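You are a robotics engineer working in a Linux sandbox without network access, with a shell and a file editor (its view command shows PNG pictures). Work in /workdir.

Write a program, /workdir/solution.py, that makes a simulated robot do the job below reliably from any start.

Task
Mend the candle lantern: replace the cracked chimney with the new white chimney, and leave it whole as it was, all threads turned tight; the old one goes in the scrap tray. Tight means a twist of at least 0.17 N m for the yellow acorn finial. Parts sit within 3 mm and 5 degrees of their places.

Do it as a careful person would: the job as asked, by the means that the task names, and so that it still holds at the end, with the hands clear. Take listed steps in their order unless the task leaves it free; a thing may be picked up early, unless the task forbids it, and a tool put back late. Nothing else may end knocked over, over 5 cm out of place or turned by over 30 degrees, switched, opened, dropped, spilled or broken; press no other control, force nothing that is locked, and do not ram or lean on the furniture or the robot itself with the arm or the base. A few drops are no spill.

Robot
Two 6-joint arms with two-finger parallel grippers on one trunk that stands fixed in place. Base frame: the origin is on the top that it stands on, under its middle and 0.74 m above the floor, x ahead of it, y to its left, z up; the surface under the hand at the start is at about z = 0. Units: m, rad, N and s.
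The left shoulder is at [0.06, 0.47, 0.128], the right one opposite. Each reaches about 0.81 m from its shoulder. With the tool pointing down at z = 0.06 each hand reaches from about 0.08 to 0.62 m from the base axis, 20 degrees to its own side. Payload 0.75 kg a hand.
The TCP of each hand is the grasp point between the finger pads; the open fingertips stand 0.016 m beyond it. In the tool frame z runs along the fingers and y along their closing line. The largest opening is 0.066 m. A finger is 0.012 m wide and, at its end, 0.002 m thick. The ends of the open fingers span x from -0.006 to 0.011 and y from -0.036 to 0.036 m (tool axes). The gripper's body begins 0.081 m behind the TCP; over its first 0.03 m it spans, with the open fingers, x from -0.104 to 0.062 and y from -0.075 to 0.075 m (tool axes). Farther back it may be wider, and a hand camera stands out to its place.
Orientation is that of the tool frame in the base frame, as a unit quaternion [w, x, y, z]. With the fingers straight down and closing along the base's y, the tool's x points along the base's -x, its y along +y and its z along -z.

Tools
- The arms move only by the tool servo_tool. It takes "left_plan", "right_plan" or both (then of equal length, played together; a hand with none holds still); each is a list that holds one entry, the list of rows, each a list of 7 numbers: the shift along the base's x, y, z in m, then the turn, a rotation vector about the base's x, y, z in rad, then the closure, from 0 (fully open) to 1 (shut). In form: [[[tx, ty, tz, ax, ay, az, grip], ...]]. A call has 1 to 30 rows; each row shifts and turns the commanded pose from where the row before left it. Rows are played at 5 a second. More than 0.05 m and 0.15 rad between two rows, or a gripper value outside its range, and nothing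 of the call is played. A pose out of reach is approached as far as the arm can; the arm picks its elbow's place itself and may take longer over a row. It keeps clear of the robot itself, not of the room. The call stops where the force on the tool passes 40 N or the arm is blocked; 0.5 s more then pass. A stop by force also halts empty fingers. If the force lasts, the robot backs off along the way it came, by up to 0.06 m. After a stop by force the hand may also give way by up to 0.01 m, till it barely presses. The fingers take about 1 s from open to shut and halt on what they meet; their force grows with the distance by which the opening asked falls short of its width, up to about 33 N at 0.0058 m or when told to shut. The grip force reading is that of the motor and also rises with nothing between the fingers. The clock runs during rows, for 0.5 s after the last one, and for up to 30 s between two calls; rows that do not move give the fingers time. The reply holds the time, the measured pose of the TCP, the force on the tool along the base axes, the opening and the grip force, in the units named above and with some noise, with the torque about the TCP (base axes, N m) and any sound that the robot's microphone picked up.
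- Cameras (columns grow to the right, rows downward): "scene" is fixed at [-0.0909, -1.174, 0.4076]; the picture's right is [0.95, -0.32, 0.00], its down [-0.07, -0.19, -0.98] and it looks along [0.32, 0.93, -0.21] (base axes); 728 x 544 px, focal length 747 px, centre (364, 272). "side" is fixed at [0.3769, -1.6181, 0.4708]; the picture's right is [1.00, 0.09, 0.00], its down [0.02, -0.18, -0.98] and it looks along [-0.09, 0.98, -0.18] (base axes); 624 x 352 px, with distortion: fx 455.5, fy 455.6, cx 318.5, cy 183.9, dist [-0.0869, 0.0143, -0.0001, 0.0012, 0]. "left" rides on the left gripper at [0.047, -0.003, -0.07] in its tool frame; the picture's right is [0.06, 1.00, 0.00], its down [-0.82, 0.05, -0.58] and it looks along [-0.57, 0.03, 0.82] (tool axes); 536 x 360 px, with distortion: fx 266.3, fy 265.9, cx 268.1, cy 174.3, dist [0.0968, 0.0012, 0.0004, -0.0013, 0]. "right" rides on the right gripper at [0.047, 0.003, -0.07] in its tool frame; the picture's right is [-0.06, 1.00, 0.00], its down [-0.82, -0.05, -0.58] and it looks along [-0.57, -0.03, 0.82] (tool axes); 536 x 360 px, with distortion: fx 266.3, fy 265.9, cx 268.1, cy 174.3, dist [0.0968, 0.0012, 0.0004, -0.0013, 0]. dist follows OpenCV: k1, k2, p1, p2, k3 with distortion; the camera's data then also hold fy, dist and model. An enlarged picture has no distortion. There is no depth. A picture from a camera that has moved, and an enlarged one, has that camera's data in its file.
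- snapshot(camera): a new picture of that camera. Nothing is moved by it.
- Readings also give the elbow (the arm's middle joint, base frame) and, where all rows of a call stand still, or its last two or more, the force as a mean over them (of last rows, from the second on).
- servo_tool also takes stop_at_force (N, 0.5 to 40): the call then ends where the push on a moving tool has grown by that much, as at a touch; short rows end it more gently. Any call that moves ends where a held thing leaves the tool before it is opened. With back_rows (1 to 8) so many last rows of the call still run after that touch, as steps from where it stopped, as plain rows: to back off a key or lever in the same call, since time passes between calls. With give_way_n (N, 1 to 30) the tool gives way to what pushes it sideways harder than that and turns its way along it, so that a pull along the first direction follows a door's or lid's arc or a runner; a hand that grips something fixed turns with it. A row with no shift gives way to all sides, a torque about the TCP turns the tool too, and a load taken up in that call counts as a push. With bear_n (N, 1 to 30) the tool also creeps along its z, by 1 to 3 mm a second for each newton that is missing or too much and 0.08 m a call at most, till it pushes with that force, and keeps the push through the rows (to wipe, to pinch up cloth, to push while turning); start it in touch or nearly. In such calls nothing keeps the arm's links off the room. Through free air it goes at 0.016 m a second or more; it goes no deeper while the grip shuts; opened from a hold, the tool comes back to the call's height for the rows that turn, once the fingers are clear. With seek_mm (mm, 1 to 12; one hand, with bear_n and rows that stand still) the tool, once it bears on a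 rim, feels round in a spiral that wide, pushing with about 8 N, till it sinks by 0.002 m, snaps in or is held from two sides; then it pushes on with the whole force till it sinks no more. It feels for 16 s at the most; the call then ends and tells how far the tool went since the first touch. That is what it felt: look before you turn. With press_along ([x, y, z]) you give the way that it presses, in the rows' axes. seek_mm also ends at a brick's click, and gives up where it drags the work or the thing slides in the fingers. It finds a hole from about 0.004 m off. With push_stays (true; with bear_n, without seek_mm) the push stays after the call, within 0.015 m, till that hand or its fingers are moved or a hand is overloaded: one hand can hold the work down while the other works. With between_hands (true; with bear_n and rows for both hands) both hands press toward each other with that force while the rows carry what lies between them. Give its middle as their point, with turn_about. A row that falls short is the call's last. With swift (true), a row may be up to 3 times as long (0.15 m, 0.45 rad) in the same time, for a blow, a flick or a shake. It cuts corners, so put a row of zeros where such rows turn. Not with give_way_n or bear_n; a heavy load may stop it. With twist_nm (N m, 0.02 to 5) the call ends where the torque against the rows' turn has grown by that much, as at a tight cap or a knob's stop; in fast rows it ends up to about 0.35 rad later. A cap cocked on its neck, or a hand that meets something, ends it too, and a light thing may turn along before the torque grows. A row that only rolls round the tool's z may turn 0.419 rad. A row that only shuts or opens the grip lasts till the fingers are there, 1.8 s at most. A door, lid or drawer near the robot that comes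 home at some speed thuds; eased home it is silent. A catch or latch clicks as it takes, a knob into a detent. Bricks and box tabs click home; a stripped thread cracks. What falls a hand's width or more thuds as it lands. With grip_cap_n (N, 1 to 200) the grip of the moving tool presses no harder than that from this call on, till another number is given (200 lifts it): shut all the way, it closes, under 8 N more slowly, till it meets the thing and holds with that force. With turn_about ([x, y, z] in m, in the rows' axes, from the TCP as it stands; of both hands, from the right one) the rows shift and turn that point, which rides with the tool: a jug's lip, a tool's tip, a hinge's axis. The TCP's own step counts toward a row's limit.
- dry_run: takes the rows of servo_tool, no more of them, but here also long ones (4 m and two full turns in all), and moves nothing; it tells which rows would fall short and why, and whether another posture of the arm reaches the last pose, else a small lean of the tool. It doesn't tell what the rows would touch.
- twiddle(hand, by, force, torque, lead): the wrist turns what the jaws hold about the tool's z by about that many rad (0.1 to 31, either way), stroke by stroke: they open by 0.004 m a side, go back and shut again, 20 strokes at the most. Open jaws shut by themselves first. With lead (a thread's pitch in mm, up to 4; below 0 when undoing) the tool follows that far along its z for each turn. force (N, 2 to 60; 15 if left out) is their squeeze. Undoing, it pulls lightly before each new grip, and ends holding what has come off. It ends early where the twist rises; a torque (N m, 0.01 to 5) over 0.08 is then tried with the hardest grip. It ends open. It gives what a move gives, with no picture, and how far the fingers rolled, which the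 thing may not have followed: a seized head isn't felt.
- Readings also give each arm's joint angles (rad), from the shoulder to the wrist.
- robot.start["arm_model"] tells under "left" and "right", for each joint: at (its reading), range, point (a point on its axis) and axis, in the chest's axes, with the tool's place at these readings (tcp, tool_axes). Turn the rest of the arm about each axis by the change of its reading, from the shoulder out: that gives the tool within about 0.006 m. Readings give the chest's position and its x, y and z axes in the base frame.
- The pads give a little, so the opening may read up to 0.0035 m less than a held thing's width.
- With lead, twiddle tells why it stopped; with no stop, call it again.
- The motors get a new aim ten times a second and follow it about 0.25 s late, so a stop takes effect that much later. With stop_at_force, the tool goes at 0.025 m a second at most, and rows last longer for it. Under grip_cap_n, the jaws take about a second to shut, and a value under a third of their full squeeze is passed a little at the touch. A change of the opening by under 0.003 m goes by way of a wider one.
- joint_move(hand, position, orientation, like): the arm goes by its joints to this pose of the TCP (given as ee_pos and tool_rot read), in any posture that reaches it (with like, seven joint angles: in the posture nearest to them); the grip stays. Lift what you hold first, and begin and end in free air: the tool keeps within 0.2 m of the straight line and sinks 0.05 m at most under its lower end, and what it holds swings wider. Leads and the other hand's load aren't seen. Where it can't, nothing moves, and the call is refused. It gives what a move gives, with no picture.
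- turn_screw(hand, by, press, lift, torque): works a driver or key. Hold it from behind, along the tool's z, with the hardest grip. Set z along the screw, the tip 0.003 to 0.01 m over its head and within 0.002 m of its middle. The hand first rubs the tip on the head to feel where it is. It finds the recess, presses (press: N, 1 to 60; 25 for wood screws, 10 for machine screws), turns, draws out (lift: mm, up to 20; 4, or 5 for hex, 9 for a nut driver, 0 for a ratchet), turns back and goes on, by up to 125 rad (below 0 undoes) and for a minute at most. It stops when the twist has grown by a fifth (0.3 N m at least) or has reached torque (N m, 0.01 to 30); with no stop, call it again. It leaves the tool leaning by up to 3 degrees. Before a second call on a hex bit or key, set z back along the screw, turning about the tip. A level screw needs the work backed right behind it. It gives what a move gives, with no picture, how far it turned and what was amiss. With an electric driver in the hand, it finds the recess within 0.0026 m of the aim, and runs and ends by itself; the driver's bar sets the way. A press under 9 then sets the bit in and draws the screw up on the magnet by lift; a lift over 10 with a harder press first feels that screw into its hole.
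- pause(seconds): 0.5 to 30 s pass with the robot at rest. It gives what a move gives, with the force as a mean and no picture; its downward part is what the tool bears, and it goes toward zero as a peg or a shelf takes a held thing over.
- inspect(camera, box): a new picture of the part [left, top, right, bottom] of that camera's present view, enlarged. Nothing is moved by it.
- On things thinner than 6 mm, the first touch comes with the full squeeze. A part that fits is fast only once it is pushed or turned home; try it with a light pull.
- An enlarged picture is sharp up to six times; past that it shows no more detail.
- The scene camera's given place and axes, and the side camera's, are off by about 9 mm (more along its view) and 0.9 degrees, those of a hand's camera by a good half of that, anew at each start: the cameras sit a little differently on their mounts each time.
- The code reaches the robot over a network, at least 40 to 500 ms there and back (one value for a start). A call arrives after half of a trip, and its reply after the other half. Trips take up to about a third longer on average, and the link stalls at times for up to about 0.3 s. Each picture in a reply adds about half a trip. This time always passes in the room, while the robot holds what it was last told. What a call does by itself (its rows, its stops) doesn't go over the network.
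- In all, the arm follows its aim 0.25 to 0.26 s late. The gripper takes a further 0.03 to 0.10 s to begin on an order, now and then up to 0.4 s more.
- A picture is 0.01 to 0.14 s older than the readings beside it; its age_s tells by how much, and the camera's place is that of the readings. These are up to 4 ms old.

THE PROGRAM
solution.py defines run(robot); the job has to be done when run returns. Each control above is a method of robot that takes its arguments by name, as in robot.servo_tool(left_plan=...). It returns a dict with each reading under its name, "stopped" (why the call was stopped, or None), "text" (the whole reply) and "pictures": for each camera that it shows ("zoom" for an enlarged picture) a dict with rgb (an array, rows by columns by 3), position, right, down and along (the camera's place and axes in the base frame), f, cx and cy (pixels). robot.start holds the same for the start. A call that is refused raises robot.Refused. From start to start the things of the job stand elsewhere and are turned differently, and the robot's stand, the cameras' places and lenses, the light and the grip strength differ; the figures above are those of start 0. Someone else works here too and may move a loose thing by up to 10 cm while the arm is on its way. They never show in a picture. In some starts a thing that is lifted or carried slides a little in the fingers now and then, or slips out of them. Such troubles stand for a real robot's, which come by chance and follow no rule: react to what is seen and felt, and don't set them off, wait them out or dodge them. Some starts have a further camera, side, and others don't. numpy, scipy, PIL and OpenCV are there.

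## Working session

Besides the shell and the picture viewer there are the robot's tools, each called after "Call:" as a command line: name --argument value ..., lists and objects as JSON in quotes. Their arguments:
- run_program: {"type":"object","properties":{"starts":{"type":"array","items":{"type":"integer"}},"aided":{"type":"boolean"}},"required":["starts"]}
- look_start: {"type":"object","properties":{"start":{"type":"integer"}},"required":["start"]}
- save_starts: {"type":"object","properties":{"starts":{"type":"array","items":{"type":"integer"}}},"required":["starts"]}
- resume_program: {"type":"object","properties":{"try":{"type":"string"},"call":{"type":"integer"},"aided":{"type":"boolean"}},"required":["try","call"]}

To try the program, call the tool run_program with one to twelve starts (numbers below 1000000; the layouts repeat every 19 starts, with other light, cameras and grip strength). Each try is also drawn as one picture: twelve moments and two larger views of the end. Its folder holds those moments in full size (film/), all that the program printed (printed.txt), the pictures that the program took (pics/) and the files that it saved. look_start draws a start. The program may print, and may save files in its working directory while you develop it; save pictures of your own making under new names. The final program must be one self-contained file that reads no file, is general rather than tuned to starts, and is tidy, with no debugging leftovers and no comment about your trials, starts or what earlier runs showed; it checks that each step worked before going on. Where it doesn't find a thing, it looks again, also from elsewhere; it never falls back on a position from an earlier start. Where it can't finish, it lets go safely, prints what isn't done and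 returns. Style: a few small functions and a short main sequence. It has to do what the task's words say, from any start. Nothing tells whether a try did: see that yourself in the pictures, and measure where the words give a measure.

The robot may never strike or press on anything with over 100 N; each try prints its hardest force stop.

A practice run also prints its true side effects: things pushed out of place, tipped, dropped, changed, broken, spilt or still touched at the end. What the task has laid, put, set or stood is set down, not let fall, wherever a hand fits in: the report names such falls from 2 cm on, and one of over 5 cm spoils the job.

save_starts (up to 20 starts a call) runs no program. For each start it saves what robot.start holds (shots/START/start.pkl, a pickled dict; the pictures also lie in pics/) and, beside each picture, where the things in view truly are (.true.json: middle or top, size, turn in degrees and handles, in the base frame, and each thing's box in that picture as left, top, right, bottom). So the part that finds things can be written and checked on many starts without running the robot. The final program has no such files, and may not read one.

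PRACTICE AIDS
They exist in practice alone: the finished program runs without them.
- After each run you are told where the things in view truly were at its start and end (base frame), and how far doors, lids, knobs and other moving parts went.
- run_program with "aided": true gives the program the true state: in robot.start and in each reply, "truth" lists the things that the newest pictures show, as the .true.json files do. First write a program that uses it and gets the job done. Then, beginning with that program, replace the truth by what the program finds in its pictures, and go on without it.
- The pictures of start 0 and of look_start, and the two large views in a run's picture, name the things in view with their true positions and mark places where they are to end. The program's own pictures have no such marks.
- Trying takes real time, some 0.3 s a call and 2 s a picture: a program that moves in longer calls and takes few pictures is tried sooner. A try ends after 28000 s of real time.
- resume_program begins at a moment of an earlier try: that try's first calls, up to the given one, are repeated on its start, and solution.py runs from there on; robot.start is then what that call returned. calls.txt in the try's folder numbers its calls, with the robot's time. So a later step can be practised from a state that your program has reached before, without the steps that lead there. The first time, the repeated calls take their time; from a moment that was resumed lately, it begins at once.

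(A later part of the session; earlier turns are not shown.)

```bash
cd /workdir && grep -n "def run" -A60 runs/012_start14/solution.py | cut -c1-200; cut -c1-250 runs/012_start14/log.txt | tail -60
```

```text
462:def run(robot):
463-    robot=Rec(robot); a,F=restore(robot,'/workdir/runs/011_start14/ck_near.pkl')
464-    a.roll(3.0,0,twist_nm=.1)
465-    s=a.roll(1.5,0,pace=.1,twist_nm=.1)
466-    for i in range(6):
467-        a.play([a.solve(raised(a.chain(a.aim)[0],-.002),a.aim)]*3)
468-        if a.reading('contact_force')[2]>18: break
469-    a.look(); fin(robot,a)
470-    for i in range(24):
471-        a.play([a.aim+[0,0,0,0,0,.04]]*5); say('lag',(a.aim-a.angles())[5],[l for l in a.state['text'].split('\n') if 'sound' in l or 'crack' in l]); a.look(); fin(robot,a)
   [29] servo_tool right t=253.1 (5s)  q [1.161, 0.08, 1.606, 0.021, 1.428, 1.223] z 0.1881 F [-1.4, -2.3, 14.4] Tz 0.33 w 0.0234 32.4  
lag 0.05581077402597656 []
FIN [0.21, -0.111, 0.175] 17.0 0 [0.16, 0.191] LAN [([0.256, -0.069, 0.084], -107.0, 0)] p[ 215.3 -112.6  184.4] tilt[0.7 1.7] yaw178.1
   [31] servo_tool right t=255.7 (4s)  q [1.161, 0.08, 1.606, 0.021, 1.428, 1.26] z 0.188 F [-0.9, -2.2, 15.5] Tz 0.31 w 0.0234 33.1  
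lag 0.05783715918642396 []
FIN [0.21, -0.111, 0.175] 16.0 0 [0.16, 0.191] LAN [([0.256, -0.069, 0.084], -107.0, 0)] p[ 215.2 -112.4  184.3] tilt[0.8 1.7] yaw176.0
   [33] servo_tool right t=258.3 (6s)  q [1.161, 0.08, 1.607, 0.021, 1.426, 1.309] z 0.1878 F [0.9, -0.2, 12.0] Tz 0.34 w 0.0237 33.3  
lag 0.04799821350563249 []
FIN [0.21, -0.111, 0.175] 16.0 0 [0.16, 0.191] LAN [([0.256, -0.069, 0.084], -107.0, 0)] p[ 215.2 -112.4  184.1] tilt[0.8 1.6] yaw173.2
   [35] servo_tool right t=261.0 (6s)  q [1.162, 0.082, 1.607, 0.017, 1.426, 1.354] z 0.1872 F [-0.2, 0.0, 13.4] Tz 0.26 w 0.0238 33.4  
lag 0.04430569921104577 []
FIN [0.21, -0.111, 0.175] 15.0 0 [0.16, 0.191] LAN [([0.256, -0.069, 0.084], -107.0, 0)] p[ 215.5 -112.2  183.5] tilt[0.9 1.5] yaw170.8
   [37] servo_tool right t=263.6 (4s)  q [1.162, 0.082, 1.607, 0.017, 1.426, 1.393] z 0.187 F [0.4, -1.7, 10.4] Tz 0.25 w 0.0241 32.8  
lag 0.04582056937596124 []
FIN [0.21, -0.111, 0.175] 15.0 0 [0.16, 0.191] LAN [([0.256, -0.069, 0.084], -107.0, 0)] p[ 215.4 -112.1  183.3] tilt[0.9 1.6] yaw168.6
   [39] servo_tool right t=266.2 (5s)  q [1.162, 0.082, 1.607, 0.017, 1.426, 1.436] z 0.1868 F [-1.6, -4.2, 12.2] Tz 0.21 w 0.0241 33.1  
lag 0.043159300402084044 []
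FIN [0.21, -0.111, 0.175] 15.0 0 [0.16, 0.191] LAN [([0.256, -0.069, 0.084], -107.0, 0)] p[ 215.1 -112.1  183.1] tilt[0.9 1.5] yaw166.1
   [41] servo_tool right t=268.8 (5s)  q [1.162, 0.084, 1.607, 0.017, 1.426, 1.477] z 0.1865 F [-1.5, -4.9, 9.9] Tz 0.19 w 0.0241 33.0  
lag 0.04025078978978702 []
FIN [0.21, -0.111, 0.175] 15.0 0 [0.16, 0.191] LAN [([0.256, -0.069, 0.084], -107.0, 0)] p[ 215.2 -112.1  182.8] tilt[0.9 1.4] yaw163.7
   [43] servo_tool right t=271.4 (5s)  q [1.162, 0.086, 1.606, 0.019, 1.426, 1.522] z 0.1862 F [-2.8, -4.7, 9.6] Tz 0.15 w 0.0241 33.4  
lag 0.036492033127792034 []
FIN [0.21, -0.11, 0.175] 15.0 0 [0.16, 0.191] LAN [([0.256, -0.068, 0.084], -107.0, 0)] p[ 215.3 -111.9  182.5] tilt[0.8 1.3] yaw161.2
   [45] servo_tool right t=274.0 (5s)  q [1.162, 0.086, 1.606, 0.017, 1.426, 1.571] z 0.186 F [0.0, -1.3, 11.0] Tz 0.11 w 0.0242 33.0  
lag 0.025381472445101805 []
FIN [0.21, -0.11, 0.175] 14.0 0 [0.16, 0.191] LAN [([0.256, -0.068, 0.084], -107.0, 0)] p[ 215.4 -111.9  182.3] tilt[0.8 1.3] yaw158.2
   [47] servo_tool right t=276.5 (5s)  q [1.162, 0.086, 1.607, 0.017, 1.426, 1.609] z 0.1858 F [-1.0, -2.1, 9.7] Tz 0.13 w 0.0241 33.0  
lag 0.02823702365465719 []
FIN [0.21, -0.11, 0.175] 14.0 0 [0.16, 0.191] LAN [([0.256, -0.068, 0.084], -107.0, 0)] p[ 215.4 -111.9  182.1] tilt[0.8 1.4] yaw156.1
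   [49] servo_tool right t=279.2 (4s)  q [1.166, 0.086, 1.607, 0.014, 1.424, 1.662] z 0.1853 F [0.9, 1.8, 12.4] Tz 0.05 w 0.0234 32.9  
lag 0.01605494529554541 []
FIN [0.21, -0.11, 0.175] 14.0 0 [0.16, 0.191] LAN [([0.256, -0.068, 0.084], -107.0, 0)] p[ 215.6 -111.9  181.7] tilt[1.1 1.2] yaw153.3
   [51] servo_tool right t=281.7 (6s)  q [1.164, 0.087, 1.607, 0.014, 1.426, 1.695] z 0.1851 F [-0.9, -2.5, 7.3] Tz 0.08 w 0.0237 32.6  
lag 0.024133605825621407 []
FIN [0.21, -0.11, 0.175] 14.0 0 [0.16, 0.191] LAN [([0.256, -0.068, 0.084], -107.0, 0)] p[ 215.6 -111.9  181.4] tilt[1.  1.2] yaw151.4
   [53] servo_tool right t=284.4 (5s)  q [1.164, 0.087, 1.607, 0.016, 1.426, 1.724] z 0.1849 F [0.5, -1.3, 10.4] Tz 0.2 w 0.0237 33.0  
lag 0.03327940232259796 []
FIN [0.21, -0.11, 0.175] 14.0 0 [0.16, 0.191] LAN [([0.256, -0.068, 0.084], -107.0, 0)] p[ 215.5 -111.8  181.2] tilt[0.9 1.3] yaw149.6
   [55] servo_tool right t=286.9 (6s)  q [1.164, 0.087, 1.607, 0.016, 1.426, 1.751] z 0.1848 F [-0.1, -2.2, 8.2] Tz 0.31 w 0.0237 32.9  
lag 0.04767888408251997 []
FIN [0.21, -0.11, 0.175] 14.0 0 [0.16, 0.191] LAN [([0.256, -0.068, 0.084], -108.0, 0)] p[ 215.3 -111.6  181.1] tilt[0.9 1.3] yaw148.2
   [57] servo_tool right t=289.6 (5s)  q [1.168, 0.089, 1.606, 0.012, 1.428, 1.796] z 0.1848 F [1.3, 2.5, 13.0] Tz 0.28 w 0.0237 32.6  
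lag 0.039319324701680536 []
FIN [0.21, -0.11, 0.175] 13.0 0 [0.16, 0.191] LAN [([0.256, -0.069, 0.084], -108.0, 0)] p[ 214.9 -111.7  181.2] tilt[1.1 1. ] yaw145.7
   [59] servo_tool right t=292.2 (5s)  q [1.168, 0.089, 1.606, 0.012, 1.428, 1.827] z 0.1848 F [-0.9, -1.2, 6.0] Tz 0.4 w 0.0237 32.9  
lag 0.05051339108529018 []
FIN [0.21, -0.11, 0.175] 12.0 0 [0.16, 0.191] LAN [([0.256, -0.069, 0.084], -108.0, 0)] p[ 214.6 -111.6  181.1] tilt[1. 1.] yaw144.0
   [61] servo_tool right t=294.8 (5s)  q [1.169, 0.089, 1.606, 0.012, 1.428, 1.864] z 0.1847 F [1.2, 1.9, 8.7] Tz 0.38 w 0.0238 32.8  
lag 0.05345766140898767 []
FIN [0.21, -0.11, 0.175] 12.0 0 [0.16, 0.191] LAN [([0.257, -0.069, 0.084], -109.0, 0)] p[ 214.4 -111.4  181. ] tilt[1.  0.9] yaw141.9
   [63] servo_tool right t=297.3 (6s)  q [1.169, 0.093, 1.602, 0.012, 1.431, 1.906] z 0.1846 F [-0.4, -2.8, 6.1] Tz 0.37 w 0.0238 33.0  
lag 0.0536379557890585 []
FIN [0.21, -0.11, 0.175] 11.0 0 [0.16, 0.191] LAN [([0.257, -0.07, 0.084], -109.0, 0)] p[ 214.3 -111.3  180.9] tilt[0.9 0.9] yaw139.6
   [65] servo_tool right t=299.9 (5s)  q [1.169, 0.093, 1.602, 0.014, 1.431, 1.948] z 0.1846 F [0.1, 2.2, 10.0] Tz 0.34 w 0.0239 32.9  
lag 0.05117559014057904 []
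FIN [0.21, -0.11, 0.175] 10.0 0 [0.16, 0.191] LAN [([0.257, -0.07, 0.084], -109.0, 0)] p[ 214.  -111.   180.9] tilt[0.9 0.9] yaw137.2
   [67] servo_tool right t=302.5 (4s)  q [1.171, 0.093, 1.604, 0.014, 1.429, 1.991] z 0.1845 F [0.4, 0.7, 9.4] Tz 0.32 w 0.0239 32.9  
lag 0.046815929897158215 []
FIN [0.21, -0.11, 0.175] 10.0 0 [0.16, 0.191] LAN [([0.257, -0.07, 0.084], -109.0, 0)] p[ 213.6 -110.4  180.8] tilt[0.9 1. ] yaw134.7
```

```bash
cd /workdir && cut -c1-230 runs/017_start1/log.txt | tail -40; grep -n "def run" -A30 runs/017_start1/solution.py | cut -c1-220
```

```text
109.7 [0.3928, 0.0415, 0.1808] [0.013, 0.413, 0.91, -0.028] [0.897, 0.702, 0.0, 0.663, 0.038, 1.728, 0.051] [7.4, -8.7, 2.7] [0.09, 0.04, -0.01]
110.5 [0.3928, 0.0415, 0.1809] [0.013, 0.413, 0.91, -0.028] [0.897, 0.702, 0.0, 0.663, 0.038, 1.728, 0.051] [7.3, -7.7, 3.1] [0.11, 0.02, -0.03]
111.5 [0.3927, 0.0415, 0.181] [0.013, 0.413, 0.91, -0.028] [0.897, 0.7, 0.0, 0.665, 0.038, 1.728, 0.051] [6.2, -7.8, 3.3] [0.1, 0.05, 0.0]
112.6 [0.3927, 0.0416, 0.1811] [0.014, 0.413, 0.91, -0.028] [0.897, 0.7, 0.0, 0.665, 0.038, 1.728, 0.051] [6.3, -7.9, 2.0] [0.09, 0.04, -0.02]
113.6 [0.3927, 0.0415, 0.1813] [0.014, 0.413, 0.91, -0.028] [0.897, 0.7, 0.0, 0.665, 0.038, 1.728, 0.051] [5.6, -6.9, 2.9] [0.05, 0.04, -0.04]
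114.7 [0.3927, 0.0416, 0.1813] [0.014, 0.413, 0.91, -0.028] [0.897, 0.7, 0.0, 0.665, 0.038, 1.728, 0.051] [4.6, -6.0, 2.0] [0.07, 0.04, 0.02]
up
115.4 [0.3924, 0.042, 0.1843] [0.015, 0.414, 0.91, -0.029] [0.897, 0.698, 0.0, 0.658, 0.038, 1.733, 0.051] [-4.9, 6.3, -5.0] [-0.11, -0.14, 0.03]
116.2 [0.3922, 0.0423, 0.1857] [0.015, 0.414, 0.91, -0.029] [0.897, 0.696, 0.0, 0.654, 0.038, 1.738, 0.051] [-5.6, 5.9, -4.9] [-0.12, -0.12, 0.01]
117.0 [0.3922, 0.0425, 0.1929] [0.02, 0.413, 0.91, -0.031] [0.897, 0.695, 0.0, 0.635, 0.038, 1.751, 0.051] [-7.8, 9.4, -5.6] [-0.04, -0.12, 0.0]
117.8 [0.3924, 0.0423, 0.1954] [0.021, 0.413, 0.91, -0.032] [0.897, 0.695, 0.0, 0.627, 0.038, 1.754, 0.051] [-6.9, 6.8, -3.0] [-0.05, -0.12, 0.01]
118.6 [0.3923, 0.0424, 0.1978] [0.021, 0.413, 0.91, -0.032] [0.895, 0.698, 0.0, 0.613, 0.038, 1.766, 0.051] [-9.5, 10.8, -5.3] [-0.08, -0.14, 0.03]
119.3 [0.393, 0.0423, 0.2002] [0.022, 0.413, 0.91, -0.032] [0.895, 0.707, 0.0, 0.588, 0.038, 1.78, 0.051] [-5.0, 6.0, -3.2] [-0.01, -0.1, 0.01]
120.3 [0.3928, 0.0425, 0.203] [0.022, 0.414, 0.909, -0.032] [0.895, 0.709, 0.0, 0.574, 0.038, 1.791, 0.051] [-8.3, 10.8, -5.5] [-0.08, -0.15, -0.01]
121.1 [0.3933, 0.0422, 0.2043] [0.022, 0.414, 0.909, -0.032] [0.895, 0.721, 0.0, 0.548, 0.038, 1.806, 0.051] [-8.6, 11.4, -4.7] [-0.12, -0.15, 0.03]
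hold
121.8 [0.3933, 0.0421, 0.2044] [0.022, 0.414, 0.909, -0.032] [0.895, 0.721, 0.0, 0.548, 0.038, 1.806, 0.051] [-9.5, 11.2, -4.8] [-0.08, -0.16, 0.03]
122.6 [0.3934, 0.0421, 0.2044] [0.022, 0.414, 0.909, -0.032] [0.895, 0.721, 0.0, 0.548, 0.038, 1.806, 0.051] [-8.0, 9.9, -5.6] [-0.11, -0.18, 0.02]
123.4 [0.3934, 0.0421, 0.2044] [0.022, 0.414, 0.909, -0.032] [0.895, 0.721, 0.0, 0.546, 0.038, 1.806, 0.051] [-8.3, 10.2, -4.1] [-0.08, -0.16, 0.01]
124.1 [0.3934, 0.042, 0.2044] [0.022, 0.414, 0.909, -0.032] [0.895, 0.721, 0.0, 0.546, 0.038, 1.806, 0.051] [-8.1, 9.9, -4.8] [-0.1, -0.14, -0.01]
124.9 [0.3935, 0.0419, 0.2044] [0.022, 0.414, 0.909, -0.032] [0.895, 0.723, 0.0, 0.545, 0.038, 1.808, 0.051] [-2.3, 3.0, -1.2] [-0.01, -0.06, -0.01]
125.6 [0.3935, 0.0419, 0.2044] [0.022, 0.414, 0.909, -0.032] [0.895, 0.723, 0.0, 0.545, 0.038, 1.808, 0.051] [-1.5, 2.8, -1.6] [-0.03, -0.11, 0.01]
down
126.5 [0.3938, 0.0415, 0.1978] [0.018, 0.414, 0.91, -0.03] [0.895, 0.726, 0.0, 0.559, 0.038, 1.798, 0.051] [7.6, -8.6, 4.5] [0.15, 0.06, 0.03]
127.3 [0.3941, 0.0413, 0.1954] [0.016, 0.413, 0.91, -0.029] [0.895, 0.726, 0.0, 0.567, 0.038, 1.792, 0.051] [8.2, -9.4, 5.5] [0.19, 0.04, 0.0]
128.0 [0.3944, 0.0408, 0.1874] [0.012, 0.413, 0.91, -0.027] [0.895, 0.73, 0.0, 0.588, 0.038, 1.777, 0.051] [10.7, -13.7, 4.5] [0.15, 0.06, 0.05]
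128.8 [0.3941, 0.0413, 0.1836] [0.011, 0.413, 0.91, -0.027] [0.895, 0.723, 0.0, 0.614, 0.038, 1.761, 0.051] [11.4, -14.9, 5.1] [0.15, 0.06, 0.03]
129.7 [0.3945, 0.0413, 0.1823] [0.011, 0.413, 0.91, -0.027] [0.894, 0.721, 0.0, 0.623, 0.04, 1.754, 0.049] [11.9, -15.1, 4.7] [0.14, 0.09, 0.04]
130.4 [0.3945, 0.0414, 0.1802] [0.011, 0.413, 0.91, -0.027] [0.894, 0.716, 0.0, 0.639, 0.04, 1.744, 0.049] [11.6, -15.8, 3.7] [0.19, 0.13, -0.02]
131.2 [0.3947, 0.0414, 0.1784] [0.011, 0.413, 0.91, -0.027] [0.894, 0.716, 0.0, 0.648, 0.04, 1.737, 0.049] [11.7, -15.5, 4.3] [0.15, 0.12, 0.03]
131.9 [0.3947, 0.0412, 0.1774] [0.012, 0.412, 0.911, -0.028] [0.894, 0.712, 0.0, 0.654, 0.04, 1.73, 0.049] [11.9, -13.0, 5.4] [0.16, 0.09, 0.04]
132.7 [0.3946, 0.0413, 0.1774] [0.014, 0.413, 0.91, -0.029] [0.894, 0.703, 0.0, 0.672, 0.04, 1.717, 0.049] [10.2, -12.7, 5.3] [0.16, 0.08, 0.05]
133.4 [0.3945, 0.0414, 0.1774] [0.015, 0.412, 0.911, -0.03] [0.894, 0.696, 0.0, 0.684, 0.04, 1.707, 0.049] [11.1, -13.4, 6.8] [0.21, 0.1, 0.02]
hold
134.2 [0.3945, 0.0414, 0.1774] [0.015, 0.413, 0.91, -0.03] [0.894, 0.696, 0.0, 0.686, 0.04, 1.707, 0.049] [9.3, -12.6, 4.9] [0.22, 0.05, -0.01]
135.0 [0.3945, 0.0414, 0.1774] [0.015, 0.413, 0.91, -0.03] [0.894, 0.695, 0.0, 0.686, 0.04, 1.705, 0.047] [8.6, -11.7, 4.5] [0.16, 0.07, -0.01]
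135.7 [0.3944, 0.0415, 0.1774] [0.015, 0.413, 0.91, -0.03] [0.894, 0.695, 0.0, 0.686, 0.04, 1.705, 0.047] [8.4, -11.1, 4.9] [0.12, 0.07, -0.01]
136.6 [0.3944, 0.0415, 0.1774] [0.015, 0.413, 0.91, -0.03] [0.894, 0.695, 0.0, 0.688, 0.04, 1.705, 0.047] [8.4, -9.6, 4.3] [0.1, 0.03, 0.0]
137.3 [0.3944, 0.0416, 0.1774] [0.015, 0.413, 0.91, -0.03] [0.894, 0.695, 0.0, 0.688, 0.04, 1.705, 0.047] [7.4, -10.2, 3.8] [0.11, 0.04, -0.01]
138.1 [0.3943, 0.0416, 0.1774] [0.015, 0.413, 0.91, -0.03] [0.894, 0.695, 0.0, 0.688, 0.04, 1.705, 0.047] [8.2, -9.8, 3.6] [0.05, 0.05, -0.01]
1003:def run(robot):
1004-    def row(r): say(r['clock'],r['left_ee_pos'],r['left_tool_rot'],r['left_joint angles'],r['left_contact_force'],r['left_wrist_torque'])
1005-    row(robot.start)
1006-    def z(dz,n=1): row(robot.servo_tool(left_plan=[[[0,0,dz,0,0,0,.45]]+[[0,0,0,0,0,0,.45]]*(n-1)]))
1007-    for k in range(6): z(0)
1008-    for k in range(4): row(robot.pause(seconds=.5))
1009-    say('up')
1010-    for k in range(8): z(.002)
1011-    say('hold')
1012-    for k in range(6): z(0)
1013-    say('down')
1014-    for k in range(10): z(-.002)
1015-    say('hold')
1016-    for k in range(6): z(0)
```

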